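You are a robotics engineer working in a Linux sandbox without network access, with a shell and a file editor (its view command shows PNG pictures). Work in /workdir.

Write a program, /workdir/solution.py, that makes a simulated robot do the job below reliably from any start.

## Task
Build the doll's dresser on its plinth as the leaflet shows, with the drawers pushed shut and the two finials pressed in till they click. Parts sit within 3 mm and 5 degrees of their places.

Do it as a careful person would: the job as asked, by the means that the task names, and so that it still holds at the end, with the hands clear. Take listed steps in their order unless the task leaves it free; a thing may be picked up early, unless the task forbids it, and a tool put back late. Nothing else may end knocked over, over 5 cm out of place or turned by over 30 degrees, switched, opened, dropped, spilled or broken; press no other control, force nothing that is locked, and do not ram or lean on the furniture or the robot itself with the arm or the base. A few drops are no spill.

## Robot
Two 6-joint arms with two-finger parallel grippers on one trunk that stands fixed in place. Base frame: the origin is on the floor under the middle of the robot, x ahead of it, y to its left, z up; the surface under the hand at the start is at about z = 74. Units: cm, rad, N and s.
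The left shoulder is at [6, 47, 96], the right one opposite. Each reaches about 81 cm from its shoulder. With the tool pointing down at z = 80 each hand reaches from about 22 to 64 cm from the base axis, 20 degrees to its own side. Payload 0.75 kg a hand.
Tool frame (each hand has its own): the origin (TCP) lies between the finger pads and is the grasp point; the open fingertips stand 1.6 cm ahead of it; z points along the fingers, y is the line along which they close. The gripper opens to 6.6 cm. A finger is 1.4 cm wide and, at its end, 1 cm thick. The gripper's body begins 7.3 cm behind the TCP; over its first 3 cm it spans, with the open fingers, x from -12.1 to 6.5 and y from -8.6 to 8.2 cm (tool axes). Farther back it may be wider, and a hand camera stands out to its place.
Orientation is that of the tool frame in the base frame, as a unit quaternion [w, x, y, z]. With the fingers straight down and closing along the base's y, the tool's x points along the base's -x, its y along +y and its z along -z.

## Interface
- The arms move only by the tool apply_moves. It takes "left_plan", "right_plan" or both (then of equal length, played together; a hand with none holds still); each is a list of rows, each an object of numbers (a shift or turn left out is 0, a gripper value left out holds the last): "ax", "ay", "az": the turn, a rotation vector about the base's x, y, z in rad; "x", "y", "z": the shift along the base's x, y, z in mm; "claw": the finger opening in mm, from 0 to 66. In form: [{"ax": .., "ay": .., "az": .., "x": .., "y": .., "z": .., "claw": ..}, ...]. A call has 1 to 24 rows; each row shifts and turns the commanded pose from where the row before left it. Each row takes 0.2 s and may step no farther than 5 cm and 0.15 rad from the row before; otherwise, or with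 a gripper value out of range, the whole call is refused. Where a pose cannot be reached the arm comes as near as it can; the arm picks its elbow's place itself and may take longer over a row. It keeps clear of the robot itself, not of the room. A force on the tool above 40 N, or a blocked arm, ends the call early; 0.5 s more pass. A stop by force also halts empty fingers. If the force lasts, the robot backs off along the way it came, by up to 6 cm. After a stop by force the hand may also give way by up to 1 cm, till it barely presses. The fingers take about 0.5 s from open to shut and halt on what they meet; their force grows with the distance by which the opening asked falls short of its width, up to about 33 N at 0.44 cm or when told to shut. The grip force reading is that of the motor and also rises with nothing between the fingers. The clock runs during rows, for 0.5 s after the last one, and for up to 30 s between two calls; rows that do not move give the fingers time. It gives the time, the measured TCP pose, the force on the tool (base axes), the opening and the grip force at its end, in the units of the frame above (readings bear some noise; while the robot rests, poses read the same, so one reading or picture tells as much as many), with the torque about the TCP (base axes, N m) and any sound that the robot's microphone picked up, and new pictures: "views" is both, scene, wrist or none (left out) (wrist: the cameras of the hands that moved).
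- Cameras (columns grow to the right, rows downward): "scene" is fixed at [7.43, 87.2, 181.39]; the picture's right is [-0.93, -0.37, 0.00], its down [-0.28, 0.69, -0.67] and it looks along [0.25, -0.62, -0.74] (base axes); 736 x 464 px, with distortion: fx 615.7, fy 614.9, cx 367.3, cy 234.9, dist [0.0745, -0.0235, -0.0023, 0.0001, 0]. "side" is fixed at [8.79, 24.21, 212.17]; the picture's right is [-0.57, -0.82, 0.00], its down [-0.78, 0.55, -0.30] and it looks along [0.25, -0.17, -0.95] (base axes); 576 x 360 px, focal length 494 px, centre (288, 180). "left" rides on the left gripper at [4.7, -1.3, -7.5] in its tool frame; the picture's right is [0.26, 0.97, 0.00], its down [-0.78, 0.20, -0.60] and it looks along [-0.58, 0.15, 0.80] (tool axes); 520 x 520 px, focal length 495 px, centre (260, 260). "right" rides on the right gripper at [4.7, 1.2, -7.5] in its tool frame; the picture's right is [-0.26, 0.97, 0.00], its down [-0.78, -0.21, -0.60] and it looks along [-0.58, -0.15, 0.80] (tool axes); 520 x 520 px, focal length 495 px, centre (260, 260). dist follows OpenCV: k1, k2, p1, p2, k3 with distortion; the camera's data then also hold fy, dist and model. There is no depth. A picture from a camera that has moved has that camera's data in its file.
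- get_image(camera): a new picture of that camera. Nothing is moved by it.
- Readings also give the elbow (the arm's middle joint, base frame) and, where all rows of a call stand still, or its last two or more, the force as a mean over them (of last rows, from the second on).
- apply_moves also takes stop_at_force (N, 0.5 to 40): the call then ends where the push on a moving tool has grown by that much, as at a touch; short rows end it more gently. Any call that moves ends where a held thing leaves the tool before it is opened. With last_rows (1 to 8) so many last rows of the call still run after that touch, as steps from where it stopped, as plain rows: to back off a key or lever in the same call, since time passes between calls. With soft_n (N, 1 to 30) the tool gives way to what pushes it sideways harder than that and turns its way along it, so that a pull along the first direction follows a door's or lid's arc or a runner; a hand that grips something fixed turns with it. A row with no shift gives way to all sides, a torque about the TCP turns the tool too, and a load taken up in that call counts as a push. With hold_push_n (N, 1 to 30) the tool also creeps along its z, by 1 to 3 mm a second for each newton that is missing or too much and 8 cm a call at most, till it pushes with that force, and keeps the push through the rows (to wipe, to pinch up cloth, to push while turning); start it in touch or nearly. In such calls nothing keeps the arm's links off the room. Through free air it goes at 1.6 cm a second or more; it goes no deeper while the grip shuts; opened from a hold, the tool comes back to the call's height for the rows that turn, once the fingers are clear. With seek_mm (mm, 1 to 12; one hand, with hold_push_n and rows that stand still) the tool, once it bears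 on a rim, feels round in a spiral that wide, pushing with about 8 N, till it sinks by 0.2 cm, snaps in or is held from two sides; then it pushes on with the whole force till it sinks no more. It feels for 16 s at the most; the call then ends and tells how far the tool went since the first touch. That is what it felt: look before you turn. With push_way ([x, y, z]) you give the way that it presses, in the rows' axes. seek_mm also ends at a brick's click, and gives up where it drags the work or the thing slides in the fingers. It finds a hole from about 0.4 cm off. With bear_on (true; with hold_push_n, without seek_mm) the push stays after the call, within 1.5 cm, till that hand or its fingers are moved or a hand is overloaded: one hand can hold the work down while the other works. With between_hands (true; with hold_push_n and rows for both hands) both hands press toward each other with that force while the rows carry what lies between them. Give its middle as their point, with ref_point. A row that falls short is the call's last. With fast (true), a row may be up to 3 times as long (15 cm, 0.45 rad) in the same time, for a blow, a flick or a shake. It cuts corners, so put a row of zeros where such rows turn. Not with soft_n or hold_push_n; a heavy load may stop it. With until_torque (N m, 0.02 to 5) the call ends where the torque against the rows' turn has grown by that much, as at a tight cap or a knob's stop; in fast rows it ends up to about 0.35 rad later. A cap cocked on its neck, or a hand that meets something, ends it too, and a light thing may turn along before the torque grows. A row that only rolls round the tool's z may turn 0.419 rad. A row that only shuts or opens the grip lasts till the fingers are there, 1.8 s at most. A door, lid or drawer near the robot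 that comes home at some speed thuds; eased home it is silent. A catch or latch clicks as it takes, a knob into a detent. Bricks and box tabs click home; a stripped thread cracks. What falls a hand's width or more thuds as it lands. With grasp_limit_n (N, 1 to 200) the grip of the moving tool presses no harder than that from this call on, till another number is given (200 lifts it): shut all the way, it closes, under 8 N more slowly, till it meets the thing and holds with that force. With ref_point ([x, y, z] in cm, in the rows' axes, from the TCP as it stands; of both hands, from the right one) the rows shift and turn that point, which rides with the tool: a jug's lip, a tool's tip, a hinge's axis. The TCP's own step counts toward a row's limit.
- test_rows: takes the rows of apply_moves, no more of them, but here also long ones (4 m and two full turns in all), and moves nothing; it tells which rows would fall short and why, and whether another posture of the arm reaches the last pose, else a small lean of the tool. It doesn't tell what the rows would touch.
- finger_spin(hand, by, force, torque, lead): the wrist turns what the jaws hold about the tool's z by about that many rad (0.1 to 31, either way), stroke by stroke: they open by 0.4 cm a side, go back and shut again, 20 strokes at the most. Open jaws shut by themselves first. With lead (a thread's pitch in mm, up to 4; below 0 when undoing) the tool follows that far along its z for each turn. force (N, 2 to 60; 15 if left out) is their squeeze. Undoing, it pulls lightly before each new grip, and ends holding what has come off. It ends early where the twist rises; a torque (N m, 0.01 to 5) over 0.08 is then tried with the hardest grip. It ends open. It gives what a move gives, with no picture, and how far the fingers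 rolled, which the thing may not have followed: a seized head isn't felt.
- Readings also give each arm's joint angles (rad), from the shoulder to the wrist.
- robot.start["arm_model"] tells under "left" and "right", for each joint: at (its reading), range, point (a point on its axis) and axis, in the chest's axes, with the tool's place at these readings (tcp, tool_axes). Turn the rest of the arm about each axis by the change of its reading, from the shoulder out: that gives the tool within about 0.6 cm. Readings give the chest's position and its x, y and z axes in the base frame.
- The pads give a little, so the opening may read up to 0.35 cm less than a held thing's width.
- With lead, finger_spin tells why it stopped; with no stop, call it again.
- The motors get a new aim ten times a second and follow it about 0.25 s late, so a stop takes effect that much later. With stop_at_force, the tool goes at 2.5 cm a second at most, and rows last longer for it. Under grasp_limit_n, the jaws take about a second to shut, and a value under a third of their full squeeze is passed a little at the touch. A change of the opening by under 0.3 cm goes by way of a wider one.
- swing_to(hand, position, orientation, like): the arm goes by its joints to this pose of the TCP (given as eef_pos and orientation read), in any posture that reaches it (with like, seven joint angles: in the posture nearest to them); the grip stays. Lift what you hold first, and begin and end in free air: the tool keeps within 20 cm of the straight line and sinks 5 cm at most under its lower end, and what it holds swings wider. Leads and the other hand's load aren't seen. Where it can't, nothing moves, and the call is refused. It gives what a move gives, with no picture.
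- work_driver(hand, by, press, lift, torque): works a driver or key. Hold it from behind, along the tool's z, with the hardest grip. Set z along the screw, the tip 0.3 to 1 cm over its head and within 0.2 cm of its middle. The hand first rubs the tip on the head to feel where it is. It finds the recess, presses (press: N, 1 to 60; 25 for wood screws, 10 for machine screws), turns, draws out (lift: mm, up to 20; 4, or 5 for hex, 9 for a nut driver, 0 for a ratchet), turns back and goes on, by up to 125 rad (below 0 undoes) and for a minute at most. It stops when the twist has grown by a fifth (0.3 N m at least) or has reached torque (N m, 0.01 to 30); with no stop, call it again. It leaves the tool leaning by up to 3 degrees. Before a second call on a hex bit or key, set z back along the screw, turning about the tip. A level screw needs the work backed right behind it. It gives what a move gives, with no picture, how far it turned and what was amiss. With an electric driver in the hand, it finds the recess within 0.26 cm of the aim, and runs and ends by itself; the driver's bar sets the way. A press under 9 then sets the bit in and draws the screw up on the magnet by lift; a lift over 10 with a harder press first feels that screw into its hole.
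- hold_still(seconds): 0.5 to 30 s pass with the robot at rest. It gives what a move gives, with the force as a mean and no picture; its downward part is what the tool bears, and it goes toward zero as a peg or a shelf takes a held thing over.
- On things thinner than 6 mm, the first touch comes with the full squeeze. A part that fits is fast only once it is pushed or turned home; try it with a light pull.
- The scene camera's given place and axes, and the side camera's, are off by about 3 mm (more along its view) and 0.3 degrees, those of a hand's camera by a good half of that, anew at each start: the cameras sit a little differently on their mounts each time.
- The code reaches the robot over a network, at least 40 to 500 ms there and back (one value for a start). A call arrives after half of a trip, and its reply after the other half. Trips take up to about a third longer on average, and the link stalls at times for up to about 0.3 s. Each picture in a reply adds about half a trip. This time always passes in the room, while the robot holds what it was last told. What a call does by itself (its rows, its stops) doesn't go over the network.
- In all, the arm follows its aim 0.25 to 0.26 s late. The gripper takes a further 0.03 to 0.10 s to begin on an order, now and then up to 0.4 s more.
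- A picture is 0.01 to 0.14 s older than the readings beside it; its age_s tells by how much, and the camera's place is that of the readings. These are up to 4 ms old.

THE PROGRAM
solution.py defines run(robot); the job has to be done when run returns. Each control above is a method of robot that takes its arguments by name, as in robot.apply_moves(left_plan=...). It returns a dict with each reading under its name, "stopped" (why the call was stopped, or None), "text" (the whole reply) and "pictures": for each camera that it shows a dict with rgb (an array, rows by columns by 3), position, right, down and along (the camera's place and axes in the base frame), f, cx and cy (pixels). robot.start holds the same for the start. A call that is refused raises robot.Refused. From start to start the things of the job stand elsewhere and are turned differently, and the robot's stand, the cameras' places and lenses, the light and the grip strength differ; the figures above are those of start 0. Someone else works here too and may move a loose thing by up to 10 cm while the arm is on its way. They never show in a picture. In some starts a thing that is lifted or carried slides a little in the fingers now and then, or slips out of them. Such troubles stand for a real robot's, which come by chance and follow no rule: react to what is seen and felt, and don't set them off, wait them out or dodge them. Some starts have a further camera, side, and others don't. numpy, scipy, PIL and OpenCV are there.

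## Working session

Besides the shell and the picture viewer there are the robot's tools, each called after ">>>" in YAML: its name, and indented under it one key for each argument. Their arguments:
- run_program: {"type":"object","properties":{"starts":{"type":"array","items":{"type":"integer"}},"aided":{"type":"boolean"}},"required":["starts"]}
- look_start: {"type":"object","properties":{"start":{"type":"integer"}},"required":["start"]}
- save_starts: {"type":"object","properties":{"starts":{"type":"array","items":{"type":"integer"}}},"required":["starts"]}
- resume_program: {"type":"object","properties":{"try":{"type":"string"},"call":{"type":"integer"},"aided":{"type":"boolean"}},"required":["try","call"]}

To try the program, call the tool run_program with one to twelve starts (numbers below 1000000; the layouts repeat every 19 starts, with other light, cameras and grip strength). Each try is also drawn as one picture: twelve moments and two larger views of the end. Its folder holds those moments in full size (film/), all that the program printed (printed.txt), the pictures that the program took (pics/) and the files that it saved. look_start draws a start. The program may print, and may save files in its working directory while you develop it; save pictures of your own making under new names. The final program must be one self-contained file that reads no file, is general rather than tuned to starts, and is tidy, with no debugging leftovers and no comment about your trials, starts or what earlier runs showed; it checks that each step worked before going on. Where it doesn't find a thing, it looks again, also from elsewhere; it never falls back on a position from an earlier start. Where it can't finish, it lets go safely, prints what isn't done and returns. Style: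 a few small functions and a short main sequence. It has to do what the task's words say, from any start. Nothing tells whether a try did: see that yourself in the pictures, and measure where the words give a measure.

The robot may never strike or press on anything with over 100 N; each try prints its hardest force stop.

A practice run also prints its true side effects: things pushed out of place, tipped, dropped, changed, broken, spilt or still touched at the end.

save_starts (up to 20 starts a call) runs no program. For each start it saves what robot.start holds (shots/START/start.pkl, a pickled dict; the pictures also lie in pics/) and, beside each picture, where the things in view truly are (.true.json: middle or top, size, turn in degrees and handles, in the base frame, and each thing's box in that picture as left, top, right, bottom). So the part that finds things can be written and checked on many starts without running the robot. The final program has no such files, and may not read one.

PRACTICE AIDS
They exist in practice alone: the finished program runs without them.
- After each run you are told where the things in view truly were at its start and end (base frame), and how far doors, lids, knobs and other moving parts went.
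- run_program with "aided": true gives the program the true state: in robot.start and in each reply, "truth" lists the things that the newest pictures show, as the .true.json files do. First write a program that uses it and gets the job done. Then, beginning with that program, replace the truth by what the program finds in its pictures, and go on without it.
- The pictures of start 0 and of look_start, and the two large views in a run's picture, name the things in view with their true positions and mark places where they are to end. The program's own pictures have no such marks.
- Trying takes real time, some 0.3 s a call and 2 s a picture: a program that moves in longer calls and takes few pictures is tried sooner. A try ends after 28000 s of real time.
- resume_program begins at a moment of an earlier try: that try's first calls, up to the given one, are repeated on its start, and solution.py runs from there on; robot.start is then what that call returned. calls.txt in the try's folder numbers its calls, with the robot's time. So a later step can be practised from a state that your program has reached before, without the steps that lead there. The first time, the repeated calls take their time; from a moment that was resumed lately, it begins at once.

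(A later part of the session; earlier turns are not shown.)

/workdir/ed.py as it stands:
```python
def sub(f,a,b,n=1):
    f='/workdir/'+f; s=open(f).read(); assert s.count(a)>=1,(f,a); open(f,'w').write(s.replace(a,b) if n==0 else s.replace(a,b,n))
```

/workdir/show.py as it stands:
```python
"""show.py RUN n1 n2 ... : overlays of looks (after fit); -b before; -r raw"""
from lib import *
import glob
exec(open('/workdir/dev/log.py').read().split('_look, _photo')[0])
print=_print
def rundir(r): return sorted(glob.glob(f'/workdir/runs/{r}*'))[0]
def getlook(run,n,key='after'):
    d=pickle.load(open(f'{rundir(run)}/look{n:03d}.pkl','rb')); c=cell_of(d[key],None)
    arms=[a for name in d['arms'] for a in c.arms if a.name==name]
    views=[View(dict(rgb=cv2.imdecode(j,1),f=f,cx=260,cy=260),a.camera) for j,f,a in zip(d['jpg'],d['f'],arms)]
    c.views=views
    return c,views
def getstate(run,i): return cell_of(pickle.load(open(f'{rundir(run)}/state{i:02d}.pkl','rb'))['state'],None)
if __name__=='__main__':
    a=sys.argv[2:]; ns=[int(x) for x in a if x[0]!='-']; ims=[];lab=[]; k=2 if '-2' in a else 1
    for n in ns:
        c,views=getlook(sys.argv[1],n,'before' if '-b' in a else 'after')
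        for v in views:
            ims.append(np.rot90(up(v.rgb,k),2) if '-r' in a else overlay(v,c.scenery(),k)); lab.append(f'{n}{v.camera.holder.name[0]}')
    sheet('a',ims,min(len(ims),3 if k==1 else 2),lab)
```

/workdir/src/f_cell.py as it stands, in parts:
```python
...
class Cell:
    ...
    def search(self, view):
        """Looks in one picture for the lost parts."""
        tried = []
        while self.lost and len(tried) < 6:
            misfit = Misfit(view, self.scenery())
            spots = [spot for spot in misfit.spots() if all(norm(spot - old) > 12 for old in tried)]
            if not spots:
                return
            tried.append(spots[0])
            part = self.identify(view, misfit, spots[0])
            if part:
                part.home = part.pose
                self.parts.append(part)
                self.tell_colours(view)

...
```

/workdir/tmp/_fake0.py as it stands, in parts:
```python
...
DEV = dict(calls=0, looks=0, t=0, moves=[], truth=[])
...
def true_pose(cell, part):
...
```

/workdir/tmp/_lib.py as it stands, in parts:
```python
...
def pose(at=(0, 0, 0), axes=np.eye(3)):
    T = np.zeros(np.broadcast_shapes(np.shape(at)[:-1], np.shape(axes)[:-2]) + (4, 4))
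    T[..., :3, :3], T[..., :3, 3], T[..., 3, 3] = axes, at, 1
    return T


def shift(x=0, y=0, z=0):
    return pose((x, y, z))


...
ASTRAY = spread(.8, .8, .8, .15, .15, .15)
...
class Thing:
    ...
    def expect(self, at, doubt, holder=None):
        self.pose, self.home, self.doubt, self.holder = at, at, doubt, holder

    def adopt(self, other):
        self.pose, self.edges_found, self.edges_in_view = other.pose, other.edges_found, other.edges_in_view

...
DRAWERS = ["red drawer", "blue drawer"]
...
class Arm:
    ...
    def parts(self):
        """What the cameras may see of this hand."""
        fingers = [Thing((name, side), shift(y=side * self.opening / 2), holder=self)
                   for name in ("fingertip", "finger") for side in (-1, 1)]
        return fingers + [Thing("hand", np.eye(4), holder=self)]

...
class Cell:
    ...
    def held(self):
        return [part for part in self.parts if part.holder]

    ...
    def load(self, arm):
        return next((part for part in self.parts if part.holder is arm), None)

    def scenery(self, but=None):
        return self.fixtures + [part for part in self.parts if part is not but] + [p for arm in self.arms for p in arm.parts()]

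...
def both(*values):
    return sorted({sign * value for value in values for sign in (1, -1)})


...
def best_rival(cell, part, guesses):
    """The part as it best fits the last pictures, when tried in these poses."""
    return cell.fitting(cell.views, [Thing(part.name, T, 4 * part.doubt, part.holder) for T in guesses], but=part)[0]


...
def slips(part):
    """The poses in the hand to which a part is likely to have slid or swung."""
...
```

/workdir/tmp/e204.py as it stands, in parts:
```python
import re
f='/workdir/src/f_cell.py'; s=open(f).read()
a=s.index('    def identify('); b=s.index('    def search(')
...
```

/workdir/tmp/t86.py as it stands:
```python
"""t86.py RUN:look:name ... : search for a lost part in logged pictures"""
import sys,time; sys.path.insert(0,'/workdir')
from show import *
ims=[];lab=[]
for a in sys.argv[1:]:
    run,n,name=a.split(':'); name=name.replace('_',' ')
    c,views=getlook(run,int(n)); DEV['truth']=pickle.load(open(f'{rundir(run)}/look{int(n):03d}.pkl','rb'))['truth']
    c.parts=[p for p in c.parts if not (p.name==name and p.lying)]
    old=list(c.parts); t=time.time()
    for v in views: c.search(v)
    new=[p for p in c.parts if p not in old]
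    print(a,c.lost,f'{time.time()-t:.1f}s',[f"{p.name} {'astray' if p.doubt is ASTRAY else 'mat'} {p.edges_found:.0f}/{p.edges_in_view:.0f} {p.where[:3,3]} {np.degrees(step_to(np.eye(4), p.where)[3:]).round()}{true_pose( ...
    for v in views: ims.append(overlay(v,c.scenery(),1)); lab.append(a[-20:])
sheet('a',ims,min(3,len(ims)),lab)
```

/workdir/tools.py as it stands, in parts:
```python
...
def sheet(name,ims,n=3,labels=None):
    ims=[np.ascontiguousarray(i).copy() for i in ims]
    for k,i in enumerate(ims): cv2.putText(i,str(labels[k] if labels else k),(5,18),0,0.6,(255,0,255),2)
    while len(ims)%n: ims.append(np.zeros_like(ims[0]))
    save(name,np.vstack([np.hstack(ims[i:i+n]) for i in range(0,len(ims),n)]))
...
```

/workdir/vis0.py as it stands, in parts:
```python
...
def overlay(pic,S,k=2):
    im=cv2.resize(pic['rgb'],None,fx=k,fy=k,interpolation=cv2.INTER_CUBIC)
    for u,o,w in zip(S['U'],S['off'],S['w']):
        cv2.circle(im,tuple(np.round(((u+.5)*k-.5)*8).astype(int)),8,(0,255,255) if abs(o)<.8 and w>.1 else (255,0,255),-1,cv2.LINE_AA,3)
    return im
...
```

```bash
cd /workdir && cat > tmp/e205.py <<'EOF'
from ed import sub
sub('src/f_cell.py', '''                part.home = part.pose
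                self.parts.append(part)''', '''                part.expect(part.pose, part.doubt if part.name in DRAWERS else ASTRAY)
                self.parts.append(part)''')
EOF
PYTHONPATH=. python3 tmp/e205.py; grep -n "look8[6-9]\|look9[0-6]\|MISHAP\|search" runs/019_start38/log.txt | sed -n 1,60p | cut -c1-200 | tail -40; grep -n "look11[5-9]\|look12[0-2]\|MISHAP\|search" runs/019_start56/log.txt | cut -c1-200 | tail -20
```

```text
4:[4 6s]      search ['blue drawer', 'red drawer'] -> ['red drawer [-7.83 21.65  1.52] [ 0.  1. 27.] true-est +1.3 -1.5 -0.2 yaw 27 tilt 0', 'red drawer [-9.67  4.58  1.52] [  1.   0. -17.] true-est +
7:[7 19s]      search ['blue drawer'] -> ['blue drawer [-17.4  -30.92   1.52] [-0.  0. -0.] true-est -1.0 +1.2 -0.2 yaw 0 tilt 0', 'blue drawer [ -8.4  -30.92   1.52] [-0.  0. -0.] true-est -1.0 +1.2 
270:[269 673s]    MISHAP in fit_in the red drawer has shifted in the fingers
500:[499 1272s]  look86 l +0.5 +0.5 +0.3|+0.0 +0.2 -0.1 r +0.4 -0.4 -0.8|+0.0 +0.3 -0.1 all 1667/2190 MISSED plate shelf 21/242
503:[499 1272s]      search ['plate shelf'] -> []
504:[499 1272s]      search ['plate shelf'] -> []
505:[499 1272s]    MISHAP in seat the plate shelf is not in its joints
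509:[501 1289s]  look87 l -0.0 +0.4 -1.4|+0.2 +0.2 +0.1 all 528/608
510:[501 1289s]      search ['plate shelf'] -> []
512:[503 1297s]  look88 r +0.2 +0.7 +0.5|+0.1 +0.0 +0.0 all 702/830
513:[503 1297s]      search ['plate shelf'] -> []
515:[505 1302s]  look89 l -0.3 +0.1 +1.3|-0.1 -0.1 +0.1 all 623/703
516:[505 1302s]      search ['plate shelf'] -> []
518:[507 1314s]  look90 r -0.4 -0.3 -1.2|-0.1 -0.0 +0.0 all 832/938
519:[507 1314s]      search ['plate shelf'] -> []
521:[509 1320s]  look91 l -0.2 -0.3 -1.1|-0.1 +0.1 +0.0 all 526/551
522:[509 1320s]      search ['plate shelf'] -> []
524:[511 1324s]  look92 r +0.0 -0.2 +1.7|+0.1 -0.0 +0.1 all 511/581
525:[511 1324s]      search ['plate shelf'] -> []
527:[513 1330s]  look93 l +0.6 +0.1 -0.2|+0.0 -0.0 +0.1 all 420/482
528:[513 1330s]      search ['plate shelf'] -> []
530:[515 1336s]  look94 r -0.3 -0.0 -0.1|-0.0 +0.0 -0.1 all 522/637
531:[515 1336s]      search ['plate shelf'] -> []
533:[517 1340s]  look95 l +0.6 -0.1 +1.9|-0.1 -0.1 -0.2 all 710/800
534:[517 1340s]      search ['plate shelf'] -> []
536:[519 1350s]  look96 l +0.1 -0.4 -0.5|+0.0 +0.2 +0.1 all 663/915
537:[519 1350s]      search ['plate shelf'] -> ['plate shelf [-2.77  2.13  1.7 ] [   0.   -0. -180.] true-est +3.7 -22.3 +91.0 yaw 16 tilt 11']
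541:[521 1367s]      search ['plate shelf'] -> ['plate shelf [2.05 3.85 1.71] [   0.    1. -180.] true-est -44.5 -39.5 +90.9 yaw 16 tilt 11']
585:[570 1513s]    MISHAP in fit_in the plate shelf is not to be seen in the right hand
598:[576 1538s]      search ['plate shelf'] -> []
605:[580 1549s]    MISHAP in fit_in the plate shelf has shifted in the fingers
614:[587 1572s]    MISHAP in fit_in the plate shelf is not to be seen in the right hand
621:[590 1584s]    MISHAP in put_aside there is no room to lay the plate shelf down
626:[593 1589s]    MISHAP in put_aside there is no room to lay the plate shelf down
631:[596 1593s]    MISHAP in put_aside there is no room to lay the plate shelf down
20:[20 59s]    MISHAP in fit_in the cupboard side has shifted in the fingers
494:[504 1163s]    MISHAP in travel no free way for the left arm
495:[504 1163s]    MISHAP in take no free way for the left arm
604:[611 1393s]  look115 l +0.9 +0.0 +0.3|-0.1 -0.0 -0.1 r +0.6 -0.2 +0.4|+0.1 -0.0 -0.2 all 495/926 MISSED cupboard side 17/49 MISSED plate shelf 5/165
607:[616 1408s]  look116 l +0.1 +0.3 -0.8|+0.0 +0.4 +0.1 r +1.2 -0.6 +0.0|+0.1 +0.2 -0.1 all 1669/2091 MISSED plate shelf 14/225
609:[616 1408s]      search ['plate shelf'] -> []
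610:[616 1408s]      search ['plate shelf'] -> []
611:[616 1408s]    MISHAP in seat the plate shelf is not in its joints
615:[618 1423s]  look117 l +0.0 -2.1 +0.6|-0.3 -0.5 -0.2 all 486/614
616:[618 1423s]      search ['plate shelf'] -> []
618:[620 1432s]  look118 r +0.9 +0.5 +0.2|-0.0 -0.2 -0.0 all 761/845
619:[620 1432s]      search ['plate shelf'] -> []
621:[622 1437s]  look119 l -0.2 +1.2 -0.5|+0.3 +0.0 +0.1 all 571/648
622:[622 1437s]      search ['plate shelf'] -> ['plate shelf [-12.94  13.31   0.3 ] [ 0.  0. 53.] true-est -1.6 -2.1 +9.0 yaw 235 tilt 170']
624:[625 1446s]  look120 l +3.2 -1.6 +2.3|-0.6 -0.6 +0.0 all 460/542
630:[633 1478s]  look121 l -0.7 +1.3 -2.0|+0.1 +0.5 +0.0 all 283/293
633:[637 1487s]  look122 l -0.2 -0.0 +0.0|-0.0 -0.0 +0.0 r +0.2 -0.9 -0.2|+0.0 +0.4 -0.0 all 526/574
643:[649 1519s]    MISHAP in hand_over the plate shelf is not to be seen in the right hand
648:[652 1524s]      search ['plate shelf'] -> []
649:[652 1524s]      search ['plate shelf'] -> ['plate shelf [-15.01  17.6    0.3 ] [ 0. -0. 37.] true-est +19.1 -45.0 +9.0 yaw 235 tilt 170']
```

```bash
cd /workdir && python3 tmp/t86.py 019_start38:86:plate_shelf 019_start38:89:plate_shelf 019_start38:91:plate_shelf 019_start38:96:plate_shelf 019_start56:117:plate_shelf 019_start56:119:plate_shelf 019_start56:120:plate_shelf 019_start56:121:plate_shelf; cat tmp/fake0.txt | tail
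```

```text
019_start38:86:plate_shelf [] 0.0s []
019_start38:89:plate_shelf ['plate shelf'] 8.9s []
019_start38:91:plate_shelf ['plate shelf'] 0.0s []
019_start38:96:plate_shelf [] 9.6s ['plate shelf astray 63/94 [-3.5  3.   5.5] [  0. -11.   0.] true-est +11.0 -31.0 +53.0 yaw 16 tilt 11']
019_start56:117:plate_shelf [] 1.5s ['plate shelf astray 109/124 [-13.12  13.32   1.75] [-1.  9. 56.] true-est +0.2 -2.2 -5.5 yaw 235 tilt 170']
019_start56:119:plate_shelf [] 1.9s ['plate shelf astray 83/86 [-13.31  13.19   1.38] [ 1.  9. 55.] true-est +2.1 -0.9 -1.8 yaw 235 tilt 170']
019_start56:120:plate_shelf ['plate shelf'] 3.6s []
019_start56:121:plate_shelf ['plate shelf'] 0.0s []
```

View /workdir/tmp/a.png

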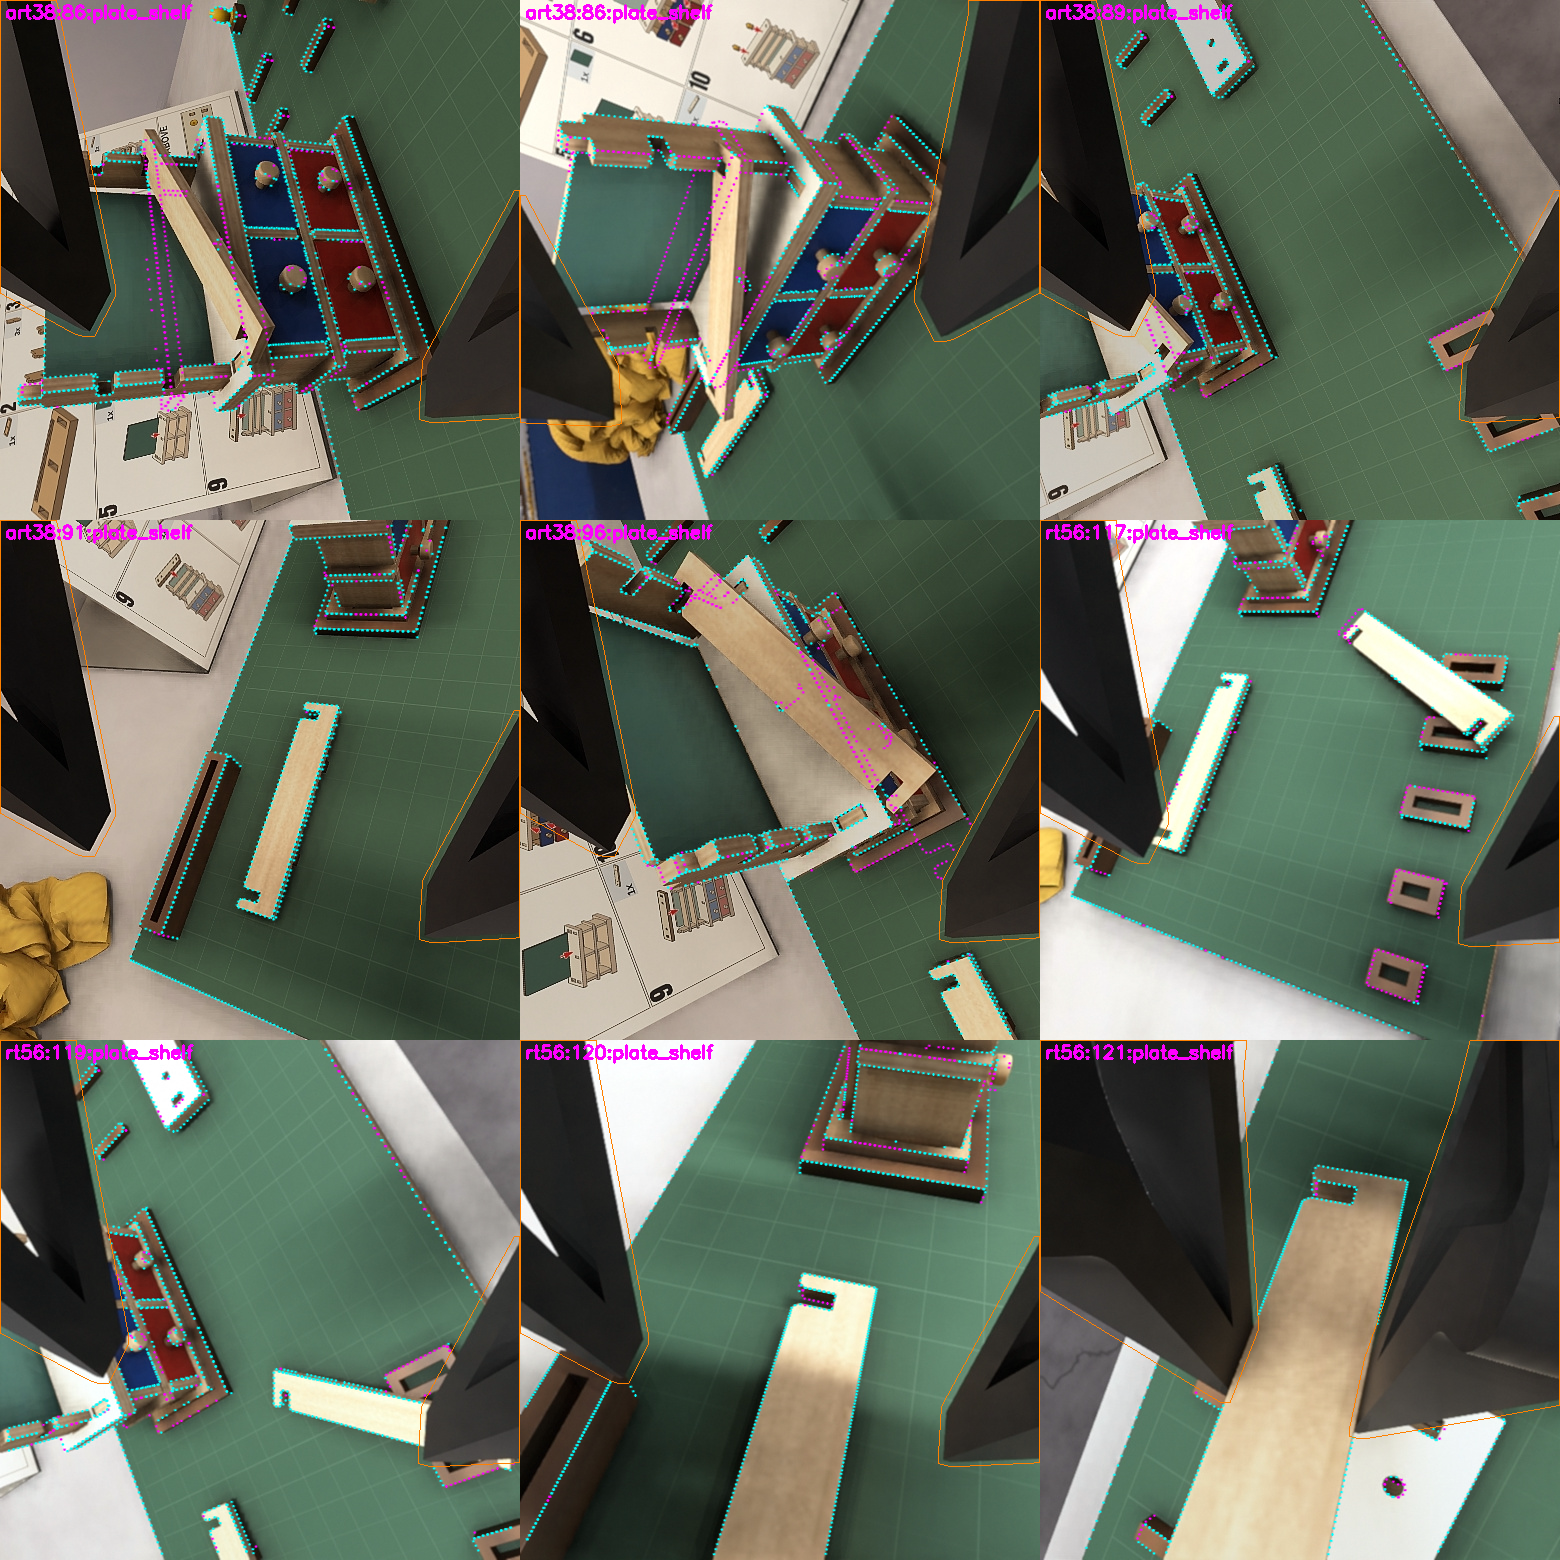

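```bash
cd /workdir && grep -l "" runs/0{1[2-9],2}*/log.txt | wc -l; grep -n "slipped out\|left the\|leaves the\|thud" runs/0{1[2-9],2}*/log.txt | cut -c1-260 | head -50; cat tmp/fake0.txt | tail -5
```

```text
42
runs/012_start21/log.txt:358:[380 820s]    !! apply_moves None ['heard: thud'] 
runs/012_start24/log.txt:229:[229 442s]    !! apply_moves stopped in row 7 (left hand): the held thing left the tool; the commanded pose is now the measured one ['stopped in row 7 (left hand): the held thing left the tool; the commanded pose is now the measure
runs/012_start24/log.txt:230:[229 442s]    MISHAP in travel the left arm stopped: stopped in row 7 (left hand): the held thing left the tool; the commanded pose is now the measured one
runs/012_start24/log.txt:231:[229 442s]    MISHAP in fit_in the left arm stopped: stopped in row 7 (left hand): the held thing left the tool; the commanded pose is now the measured one
runs/012_start24/log.txt:232:[229 442s] PRINT Trying again: the left arm stopped: stopped in row 7 (left hand): the held thing left the tool; the commanded pose is now the measured one.
runs/012_start25/log.txt:108:[108 242s]    !! apply_moves stopped in row 5 (left hand): the held thing left the tool; the commanded pose is now the measured one ['stopped in row 5 (left hand): the held thing left the tool; the commanded pose is now the measure
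runs/012_start25/log.txt:109:[108 242s]    MISHAP in travel the left arm stopped: stopped in row 5 (left hand): the held thing left the tool; the commanded pose is now the measured one
runs/012_start25/log.txt:110:[108 242s]    MISHAP in look_down_on the left arm stopped: stopped in row 5 (left hand): the held thing left the tool; the commanded pose is now the measured one
runs/012_start25/log.txt:111:[108 242s] PRINT Trying again: the left arm stopped: stopped in row 5 (left hand): the held thing left the tool; the commanded pose is now the measured one.
runs/012_start34/log.txt:290:[256 644s]    !! apply_moves stopped in row 17 (left hand): the held thing left the tool; the commanded pose is now the measured one ['stops so far: 1', 'stopped in row 17 (left hand): the held thing left the tool; the commanded po
runs/012_start34/log.txt:291:[256 644s] PRINT Trying again: the left arm stopped: stopped in row 17 (left hand): the held thing left the tool; the commanded pose is now the measured one.
runs/012_start35/log.txt:440:[438 876s]    !! apply_moves None ['heard: thud, thud'] 
runs/019_start53/log.txt:1005:heard: thud, thud, thud' 
runs/019_start53/log.txt:1006:heard: thud' 
runs/022_start60/log.txt:335:[350 898s]    !! apply_moves stopped in row 10 (left hand): the held thing left the tool; the commanded pose is now the measured one ['stopped in row 10 (left hand): the held thing left the tool; the commanded pose is now the measu
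runs/022_start60/log.txt:336:[350 898s]    MISHAP in travel the left arm stopped: stopped in row 10 (left hand): the held thing left the tool; the commanded pose is now the measured one
runs/022_start60/log.txt:337:[354 914s]    MISHAP in fit_in the blue drawer has slipped out of the fingers
runs/022_start60/log.txt:338:[354 914s] PRINT Trying again: the blue drawer has slipped out of the fingers.
runs/022_start63/log.txt:222:[228 625s]    !! apply_moves stopped in row 8 (left hand): the held thing left the tool; the commanded pose is now the measured one ['stopped in row 8 (left hand): the held thing left the tool; the commanded pose is now the measure
runs/022_start63/log.txt:223:[228 625s] PRINT Trying again: the left arm stopped: stopped in row 8 (left hand): the held thing left the tool; the commanded pose is now the measured one.
runs/022_start72/log.txt:595:[598 1608s]    !! apply_moves stopped in row 11 (left hand): the held thing left the tool; the commanded pose is now the measured one ['stopped in row 11 (left hand): the held thing left the tool; the commanded pose is now the meas
runs/022_start72/log.txt:596:[598 1608s] PRINT Trying again: the left arm stopped: stopped in row 11 (left hand): the held thing left the tool; the commanded pose is now the measured one.
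runs/022_start73/log.txt:104:[100 220s]    !! apply_moves stopped in row 12 (right hand): the held thing left the tool; the commanded pose is now the measured one ['stopped in row 12 (right hand): the held thing left the tool; the commanded pose is now the mea
runs/022_start73/log.txt:105:[100 220s]    MISHAP in travel the right arm stopped: stopped in row 12 (right hand): the held thing left the tool; the commanded pose is now the measured one
runs/022_start73/log.txt:106:[100 220s]    MISHAP in hand_over the right arm stopped: stopped in row 12 (right hand): the held thing left the tool; the commanded pose is now the measured one
runs/022_start73/log.txt:107:[100 220s] PRINT Trying again: the right arm stopped: stopped in row 12 (right hand): the held thing left the tool; the commanded pose is now the measured one.
```

```bash
cd /workdir && for r in 022_start60:335 022_start63:222 022_start72:595 022_start73:104; do f=runs/${r%:*}/log.txt; n=${r#*:}; echo "== $r"; sed -n "$((n-7)),$((n+14))p" $f | cut -c1-210; done
```

```text
== 022_start60:335
[339 862s] take blue drawer at [-16.87  -3.78   1.53] left w5.5 at [-1.2  0.   0.5] z[ 0.31  0.   -0.95] cam[1.  0.  0.3]
[344 879s]  look62 l +0.2 +0.7 +1.2|+0.3 -0.1 +0.2 all 286/293
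[344 879s]      blue drawer 159/166 at [-16.93  -3.87   1.52] [ 0.2 -0.  60.1] changed -0.6 -0.9 -0.1|+0.1 +0.1 +0.1 true-est +0.3 -0.3 -0.2 yaw 60 tilt 0
[345 883s]        l move +2.6 +5.7 -21.0 miss +0.1 +1.0 +0.1|+0.2 -0.0 +0.3 F [0.4, 1.0, 2.5] open 6.6/0.0 
[346 885s]        l move +2.2 +3.1 -14.3 miss -0.5 +1.0 -0.4|+0.4 -0.0 -0.1 F [-0.2, -0.7, 2.5] open 6.6/0.0 
[348 890s]        l move +0.0 +0.0 +35.0 miss -0.0 +0.3 -0.4|+0.1 -0.2 -0.2 F [0.8, -2.1, -5.7] open 5.41/21.1 
[348 890s] fit_in blue drawer to [-0.95 -3.1   6.75]
[350 898s]    !! apply_moves stopped in row 10 (left hand): the held thing left the tool; the commanded pose is now the measured one ['stopped in row 10 (left hand): the held thing left the tool; the commanded 
[350 898s]    MISHAP in travel the left arm stopped: stopped in row 10 (left hand): the held thing left the tool; the commanded pose is now the measured one
[354 914s]    MISHAP in fit_in the blue drawer has slipped out of the fingers
[354 914s] PRINT Trying again: the blue drawer has slipped out of the fingers.
[354 914s] recover 
[354 914s] look_down_on -7 22
[356 920s]  look63 l -0.5 +0.3 -3.8|-0.3 +0.2 -0.2 all 294/317
[356 920s]      search ['blue drawer'] -> []
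[356 920s] look_down_on -7 -24
[358 929s]  look64 r -0.4 -0.1 -0.5|-0.1 -0.1 -0.0 all 496/522
[358 929s]      search ['blue drawer'] -> ['blue drawer [-17.41  -6.35   1.53] [-0. -0. 66.] true-est +0.1 +0.5 -0.3 yaw 66 tilt 0']
[358 929s] take blue drawer at [-17.41  -6.35   1.53] left w5.5 at [-1.2  0.   0.5] z[ 0.41  0.   -0.91] cam[-0.9  0.  -0.4]
[362 947s]  look65 l +0.1 -0.4 +3.7|-0.1 -0.2 +0.2 all 381/441
[362 947s]      blue drawer 229/276 at [-17.42  -6.36   1.52] [-0.8  1.2 65.7] changed -0.1 -0.1 -0.1|-1.2 +0.5 -0.1 true-est +0.2 +0.6 -0.2 yaw 66 tilt 0
[363 951s]        l move +4.3 +8.5 -23.9 miss +0.3 +0.7 -1.3|-0.1 +0.2 +0.2 F [6.4, -13.8, -2.6] open 6.6/0.0 
== 022_start63:222
[220 604s] take back panel at [ 6.81 25.51  8.5 ] left w0.5 at [ 0.  -3.8  6.8] z[ 0.1  -0.8  -0.59] cam[-0.1  0.6 -0.8]
[222 608s]  look40 l +0.5 +0.1 +0.1|+0.1 +0.1 -0.0 all 300/325
[222 608s]      back panel 126/137 at [ 6.63 25.51  8.49] [-0.1 -1.8 -0.2] changed -1.8 +0.0 -0.0|-0.3 -1.8 -0.5 true-est -0.3 -0.1 +0.1 yaw 0 tilt 2
[223 612s]        l move -4.2 -16.0 -11.3 miss -1.0 -0.6 +2.7|-0.3 -0.2 +0.1 F [9.6, 0.9, -1.6] open 3.28/0.0 
[224 615s]        l move +1.0 +0.6 -2.7 miss -2.3 -1.1 -5.7|+0.1 +0.6 -0.1 F [-5.1, -1.2, 1.1] open 2.58/0.0 
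[225 618s]        l move +2.3 +1.1 +5.7 miss -0.1 -1.0 -0.2|-0.2 +0.1 -0.1 F [0.2, -0.2, 1.9] open 2.58/0.0 
[226 620s]        l move +1.9 -11.1 -8.5 miss -0.3 +1.0 -1.2|-0.3 +0.5 -0.0 F [-5.1, -0.3, 2.5] open 2.58/0.1 
[228 625s]    !! apply_moves stopped in row 8 (left hand): the held thing left the tool; the commanded pose is now the measured one ['stopped in row 8 (left hand): the held thing left the tool; the commanded po
[228 625s] PRINT Trying again: the left arm stopped: stopped in row 8 (left hand): the held thing left the tool; the commanded pose is now the measured one.
[228 625s] recover 
[231 631s]  look41 l -0.3 -0.2 -0.2|-0.1 -0.0 -0.0 r +0.0 +0.0 +0.0|+0.0 +0.0 +0.0 all 213/251
[231 631s]      back panel 29/37 at [ 6.43 25.62  9.57] [ 0.3 -2.6 -0.2] changed -0.1 +0.1 -0.1|-1.6 -0.0 +0.3 true-est +0.7 -1.2 -10.7 yaw 0 tilt 3
[231 631s] fit_in back panel to [2.23 0.   8.9 ]
[238 651s]  look42 l -1.5 -0.9 -0.9|-0.1 +0.4 -0.1 r +1.0 +0.1 +0.4|+0.2 +0.1 -0.1 all 678/837
[238 651s]      back panel 93/136 togo 10.07 off -4.8 -5.0 +100.7|-1.5 +1.2 +4.8 changed +0.4 -3.6 +2.5|-3.2 -1.2 -3.8 true-est +0.5 -0.0 -9.7 yaw 7 tilt 2
[238 651s] pass_gate 9
[238 651s]    MISHAP in pass_gate the left arm cannot go straight there
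[238 651s]    MISHAP in fit_in the left arm cannot go straight there
[238 651s] PRINT Trying again: the left arm cannot go straight there.
[238 651s] recover 
[242 660s]  look43 l +0.0 +0.0 +0.0|+0.0 +0.0 +0.0 r +0.0 +0.0 +0.0|+0.0 +0.0 +0.0 all 20/24
[242 660s]      back panel 20/24 togo 10.00 off -5.3 -5.7 +100.0|-1.6 +1.4 +4.9 changed +0.0 +0.0 -0.0|-0.1 +0.0 -0.0 true-est +0.9 +0.7 -9.0 yaw 6 tilt 2
== 022_start72:595
[590 1578s] === STEP 13 plate shelf
[590 1578s] take plate shelf at [ 0.9 21.5  1.1] left w2.4 at [0.  4.8 0. ] z[ 0.   -0.21 -0.98] cam[ 0.   1.  -0.2]
[593 1594s]  look104 l +2.3 -2.8 +1.5|-0.4 -0.2 +0.1 all 323/361
[593 1594s]      plate shelf 225/226 at [ 0.92 21.5   1.1 ] [-0.1 -0.1 -0. ] changed +0.2 +0.0 +0.0|-0.1 -0.1 -0.0 true-est -0.2 -0.0 -0.0 yaw 0 tilt 0
[594 1597s]        l move -2.3 -2.4 -22.1 miss -0.9 -1.5 -0.1|-0.1 +0.2 -0.4 F [-0.2, -0.1, 3.0] open 3.41/0.0 
[595 1600s]        l move +0.9 +1.5 +0.1 miss +0.2 -0.8 +1.1|-0.1 -0.3 +0.2 F [-1.1, 0.1, 3.3] open 3.41/0.1 
[596 1602s]        l move -0.2 -2.4 -15.8 miss +1.2 -0.7 +1.1|+0.1 -0.1 +0.1 F [-6.5, 0.5, 2.7] open 3.41/0.1 
[598 1608s]    !! apply_moves stopped in row 11 (left hand): the held thing left the tool; the commanded pose is now the measured one ['stopped in row 11 (left hand): the held thing left the tool; the commanded
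[598 1608s] PRINT Trying again: the left arm stopped: stopped in row 11 (left hand): the held thing left the tool; the commanded pose is now the measured one.
[598 1608s] recover 
[598 1608s] look_down_on -7 22
[601 1613s]  look105 l -2.1 -0.1 -0.6|+0.3 +0.0 +0.3 all 241/264
[601 1613s]      search ['plate shelf'] -> ['plate shelf [ 0.99 21.86  1.11] [-0. -0. -0.] true-est +0.1 +0.4 -0.1 yaw 0 tilt 0']
[601 1613s] take plate shelf at [ 0.99 21.86  1.11] left w2.4 at [0.  1.5 0. ] z[ 0.   -0.21 -0.98] cam[ 0.  -1.   0.2]
[604 1625s]  look106 l +1.4 +1.7 -0.2|+0.3 -0.4 -0.1 all 188/188
[604 1625s]      plate shelf 188/188 at [ 1.01 21.93  1.11] [-0.  -0.3 -0.3] changed +0.2 +0.6 +0.0|+0.2 +0.1 +0.1 true-est -0.1 -0.3 -0.1 yaw 0 tilt 0
[605 1629s]        l move +1.0 -6.3 -21.2 miss -1.2 -1.3 +1.3|-0.1 -0.1 -0.2 F [-4.0, 1.7, 3.1] open 3.39/0.1 
[606 1631s]        l move +1.2 +1.3 -1.3 miss +0.8 +0.9 +1.5|-0.2 -0.1 +0.4 F [-2.0, 0.4, 2.9] open 3.39/0.0 
[607 1634s]        l move -0.8 -4.0 -16.2 miss -3.1 +0.9 -0.9|+0.1 +0.3 +0.1 F [-3.8, 0.6, 1.9] open 3.39/0.1 
[609 1639s]        l move -0.0 +0.0 +27.1 miss -1.6 +0.0 -1.8|+0.0 +0.1 -0.2 F [0.1, 0.3, -6.5] open 2.28/33.7 
[609 1639s] hand_over 
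[616 1677s]  look107 l -0.4 +1.7 -2.7|+0.4 +0.3 +0.1 all 224/237
== 022_start73:104
[92 194s] take drawer shelf at [ -3.5 -18.2   1.1] right w4.5 at [ 0.  -2.1  0. ] z[ 0.    0.81 -0.59] cam[ 0.  -0.6 -0.8]
[94 201s]  look20 r +0.5 -3.3 -3.4|-0.0 +0.0 +0.1 all 400/478
[94 201s]      drawer shelf 197/237 at [ -3.57 -18.15   1.11] [ 0.1 -0.  -0.1] changed -0.7 +0.5 +0.1|+0.1 -0.0 -0.1 true-est -0.3 -0.5 -0.1 yaw 0 tilt 0
[95 204s]        r move -0.9 +20.6 -8.8 miss -0.9 -0.2 -0.4|-0.1 +0.3 +0.0 F [-9.3, -4.0, 4.8] open 5.5/0.0 
[96 206s]        r move +0.9 +12.3 -8.4 miss +0.4 +1.0 -0.0|+0.1 -0.2 -0.1 F [-8.8, -3.0, 5.7] open 5.5/0.0 
[98 211s]        r move -0.0 +0.0 +26.8 miss +0.4 +0.1 +0.4|-0.1 -0.1 +0.4 F [8.9, 2.7, -8.0] open 4.41/32.6 
[98 211s] hand_over 
[100 220s]    !! apply_moves stopped in row 12 (right hand): the held thing left the tool; the commanded pose is now the measured one ['stopped in row 12 (right hand): the held thing left the tool; the commande
[100 220s]    MISHAP in travel the right arm stopped: stopped in row 12 (right hand): the held thing left the tool; the commanded pose is now the measured one
[100 220s]    MISHAP in hand_over the right arm stopped: stopped in row 12 (right hand): the held thing left the tool; the commanded pose is now the measured one
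[100 220s] PRINT Trying again: the right arm stopped: stopped in row 12 (right hand): the held thing left the tool; the commanded pose is now the measured one.
[100 220s] recover 
[100 220s] look_down_on -7 22
[102 223s]  look21 l +0.5 +0.2 +0.1|+0.1 -0.2 +0.1 all 510/524
[102 223s]      search ['drawer shelf'] -> []
[102 223s] look_down_on -7 -24
[105 235s]  look22 r +1.6 +4.6 +5.8|+0.4 -0.2 -0.2 all 723/897
[105 235s]      search ['drawer shelf'] -> ['drawer shelf [-10.22 -16.54   0.28] [ 0. -0. 14.] true-est -9.8 -5.6 +18.2 yaw 11 tilt 0']
[105 235s] take drawer shelf at [-10.22 -16.54   0.28] left w4.5 at [0.  3.1 0.5] z[ 0.   -0.59 -0.81] cam[ 0.   0.8 -0.6]
[107 244s]  look23 l -0.7 +0.6 -1.0|-0.1 +0.1 +0.1 all 282/602 MISSED cornice 97/294 MISSED drawer shelf 12/126
[107 244s]      drawer shelf 12/126 at [-10.24 -16.5    0.28] [ 0.2 -0.1 11.9] changed -0.2 +0.4 -0.0|+0.1 +0.1 -1.8 true-est -9.6 -6.0 +18.2 yaw 11 tilt 0
[107 244s]      search ['drawer shelf'] -> ['drawer shelf [-12.05 -15.42   0.28] [-0. -0. 11.] true-est +8.5 -16.8 +18.2 yaw 11 tilt 0']
```

```bash
cd /workdir && cat > tmp/t87.py <<'EOF'
"""t87.py RUN:look ... : wide slide search for the held part"""
import sys,time; sys.path.insert(0,'/workdir')
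from show import *
ims=[];lab=[]
for a in sys.argv[1:]:
    run,n=a.split(':')
    c,views=getlook(run,int(n)); DEV['truth']=pickle.load(open(f'{rundir(run)}/look{int(n):03d}.pkl','rb'))['truth']
    part=c.held[0]; t=time.time()
    print(a,'before',f'{part.edges_found:.0f}/{part.edges_in_view:.0f}',true_pose(c,part))
    best, axes = best_rival(c, part, [part.pose, *slips(part)]), np.eye(3)[abs(part.pose[1, :3]) < .7]
    for axis in [*axes, *axes]:
        slid = best_rival(c, part, [best.pose @ shift(*far * axis) for far in both(.7, 1.4, 2.1, 2.8, 3.6)])
        best = slid if slid.merit > best.merit + part.enough_edges / 2 else best
    if best.merit > part.merit + part.enough_edges / 2:
        part.adopt(best)
    print(f'   {time.time()-t:.1f}s after {part.edges_found:.0f}/{part.edges_in_view:.0f}',true_pose(c,part))
    for v in views: ims.append(overlay(v,c.scenery(),1)); lab.append(a[-20:])
sheet('a',ims,min(4,len(ims)),lab)
EOF
python3 tmp/t87.py 022_start57:36 022_start57:37 022_start57:40 022_start63:41 022_start63:42; for r in 012_start24:229 012_start25:108 012_start34:290; do f=runs/${r%:*}/log.txt; n=${r#*:}; echo "== $r"; sed -n "$((n-6)),$((n+8))p" $f | cut -c1-170; done; cat tmp/fake0.txt
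```

```text
022_start57:36 before 66/308  true-est +0.5 +36.8 -40.8 yaw 0 tilt 30
   15.1s after 229/246  true-est +0.2 +0.1 -0.6 yaw 0 tilt 30
022_start57:37 before 215/277  true-est +0.6 +15.2 -26.6 yaw 0 tilt 31
   15.2s after 231/249  true-est +0.6 -0.1 -0.9 yaw 0 tilt 31
022_start57:40 before 99/133  true-est -12.2 +9.2 -28.7 yaw -6 tilt 22
   13.1s after 107/136  true-est -11.1 +9.7 -26.5 yaw -6 tilt 22
022_start63:41 before 29/37  true-est +0.7 -1.2 -10.7 yaw 0 tilt 3
   8.3s after 34/37  true-est -0.2 +1.9 -0.7 yaw 0 tilt 3
022_start63:42 before 93/136  true-est +0.5 -0.0 -9.7 yaw 7 tilt 2
   12.2s after 154/205  true-est +0.5 +0.2 -9.3 yaw 7 tilt 2
== 012_start24:229
[223 428s]  look47 l -2.8 +3.0 -3.0|+0.6 +0.6 +0.0 all 198/283
[223 428s]      red drawer 119/195 at [-8.36  3.71  1.53] [  0.1   0.2 -13.5] changed +1.7 -2.6 +0.0|-0.0 +0.0 -0.3 true-est -3.4 +0.9 -0.3 yaw -13 tilt 0
[224 430s]        l move +10.4 -5.9 -16.2 miss +0.5 -0.3 +1.8|-0.1 -0.3 +0.4 F [-3.8, 5.8, 2.8] open 6.63/0.1 
[225 433s]        l move +3.9 -0.7 -16.0 miss -0.8 +0.0 -0.1|-0.1 +0.1 +0.3 F [-5.6, 8.4, 3.0] open 6.63/0.1 
[227 438s]        l move -0.0 -0.0 +35.2 miss +0.2 -0.4 -0.5|+0.1 +0.3 +0.2 F [-0.3, 0.5, -5.2] open 5.39/32.9 
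[227 438s] fit_in red drawer to [-0.95 -3.1   2.93]
[229 442s]    !! apply_moves stopped in row 7 (left hand): the held thing left the tool; the commanded pose is now the measured one ['stopped in row 7 (left hand): the he
[229 442s]    MISHAP in travel the left arm stopped: stopped in row 7 (left hand): the held thing left the tool; the commanded pose is now the measured one
[229 442s]    MISHAP in fit_in the left arm stopped: stopped in row 7 (left hand): the held thing left the tool; the commanded pose is now the measured one
[229 442s] PRINT Trying again: the left arm stopped: stopped in row 7 (left hand): the held thing left the tool; the commanded pose is now the measured one.
[229 442s] recover 
[231 442s]  look48 l -0.6 +0.4 -1.1|+0.1 +0.1 +0.0 r +0.5 -3.4 -0.4|-0.7 -0.1 -0.7 all 140/290 MISSED red drawer 6/155
[231 442s]      red drawer 6/155 at [-8.07 -2.5   4.81] [ 0.5  0.2 -2. ] changed -0.3 -0.1 +0.7|-0.0 +0.1 +0.0 true-est -24.3 +57.0 -33.1 yaw -14 tilt 0
[231 442s]      search ['red drawer'] -> ['red drawer [-10.41   3.48   1.53] [  -0.   -0. -104.] true-est -0.9 -2.8 -0.3 yaw -14 tilt 0']
[231 442s] take red drawer at [-5.74 28.26  1.52] left w5.5 at [-1.2  0.   0.5] z[ 0.5   0.   -0.87] cam[-0.9  0.  -0.5]
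== 012_start25:108
[105 219s] recover 
[107 219s]  look22 l -0.3 +0.3 -0.7|+0.1 +0.1 -0.0 r -0.2 +0.3 +0.1|+0.0 -0.0 +0.0 all 797/1162 MISSED drawer shelf 40/287
[107 219s]      drawer shelf 40/287 togo 5.85 off -57.8 -0.7 +0.8|+2.9 +0.5 -0.6 changed -0.9 +0.1 -0.4|+0.1 +1.7 +0.1 true-est +0.3 +4.8 -8.0 yaw 0 tilt 27
[107 219s]      search ['drawer shelf'] -> []
[107 219s]      search ['drawer shelf'] -> []
[107 219s] look_down_on -7 22
[108 242s]    !! apply_moves stopped in row 5 (left hand): the held thing left the tool; the commanded pose is now the measured one ['stopped in row 5 (left hand): the he
[108 242s]    MISHAP in travel the left arm stopped: stopped in row 5 (left hand): the held thing left the tool; the commanded pose is now the measured one
[108 242s]    MISHAP in look_down_on the left arm stopped: stopped in row 5 (left hand): the held thing left the tool; the commanded pose is now the measured one
[108 242s] PRINT Trying again: the left arm stopped: stopped in row 5 (left hand): the held thing left the tool; the commanded pose is now the measured one.
[108 242s] recover 
[112 254s] look_down_on -7 22
[114 258s]  look23 l +0.1 +1.3 +0.9|+0.0 -0.2 +0.3 all 787/884
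[114 258s]      search ['drawer shelf'] -> []
[114 258s] look_down_on -7 -24
== 012_start34:290
[252 634s]        l move -1.9 -2.2 +0.7 miss +2.3 +0.8 +0.9|-0.1 -0.1 +0.2 F [1.9, -0.9, 3.8] open 5.52/0.0 
[253 636s]    !! apply_moves None ['stops so far: 1'] 
[253 636s]        l move -2.3 -0.8 -0.9 miss +0.5 +0.5 +0.9|-0.0 -0.2 +0.1 F [1.4, -0.5, 3.4] open 5.52/0.0 
[254 638s]    !! apply_moves None ['stops so far: 1'] 
[254 638s]        l move -0.5 -2.1 -15.8 miss +1.4 +1.3 +0.4|-0.0 -0.1 +0.3 F [-0.1, 0.5, 3.5] open 5.52/0.1 
[255 640s]    !! apply_moves None ['stops so far: 1'] 
[256 644s]    !! apply_moves stopped in row 17 (left hand): the held thing left the tool; the commanded pose is now the measured one ['stops so far: 1', 'stopped in row 1
[256 644s] PRINT Trying again: the left arm stopped: stopped in row 17 (left hand): the held thing left the tool; the commanded pose is now the measured one.
[256 644s] === STEP 3 drawer shelf
[256 644s] recover 
[257 646s]    !! swing_to None ['stops so far: 1'] 
[258 648s]    !! apply_moves None ['stops so far: 1'] 
[258 648s]        l move -13.1 +0.0 -0.0 miss +5.8 +3.9 +0.9|-0.3 -0.4 +1.3 F [12.7, -6.6, -3.3] open 0.0/25.8 
[260 648s]  look53 l -4.5 -0.6 -2.2|+0.2 +0.9 -0.2 r -0.8 -1.9 +0.6|-0.3 +0.1 -0.1 all 760/1104 MISSED cupboard side 7/48 MISSED drawer shelf 50/151
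[260 648s]      drawer shelf 50/151 togo 5.52 off -53.0 +8.6 +0.2|-0.6 -0.8 +2.2 changed -0.0 +0.3 -0.7|-0.3 -0.5 +0.2 true-est -12.5 -9.8 -26.4 yaw 3 tilt 97
[581 1148s] real 210 cpu 209 step 16 | The dresser is built.
```

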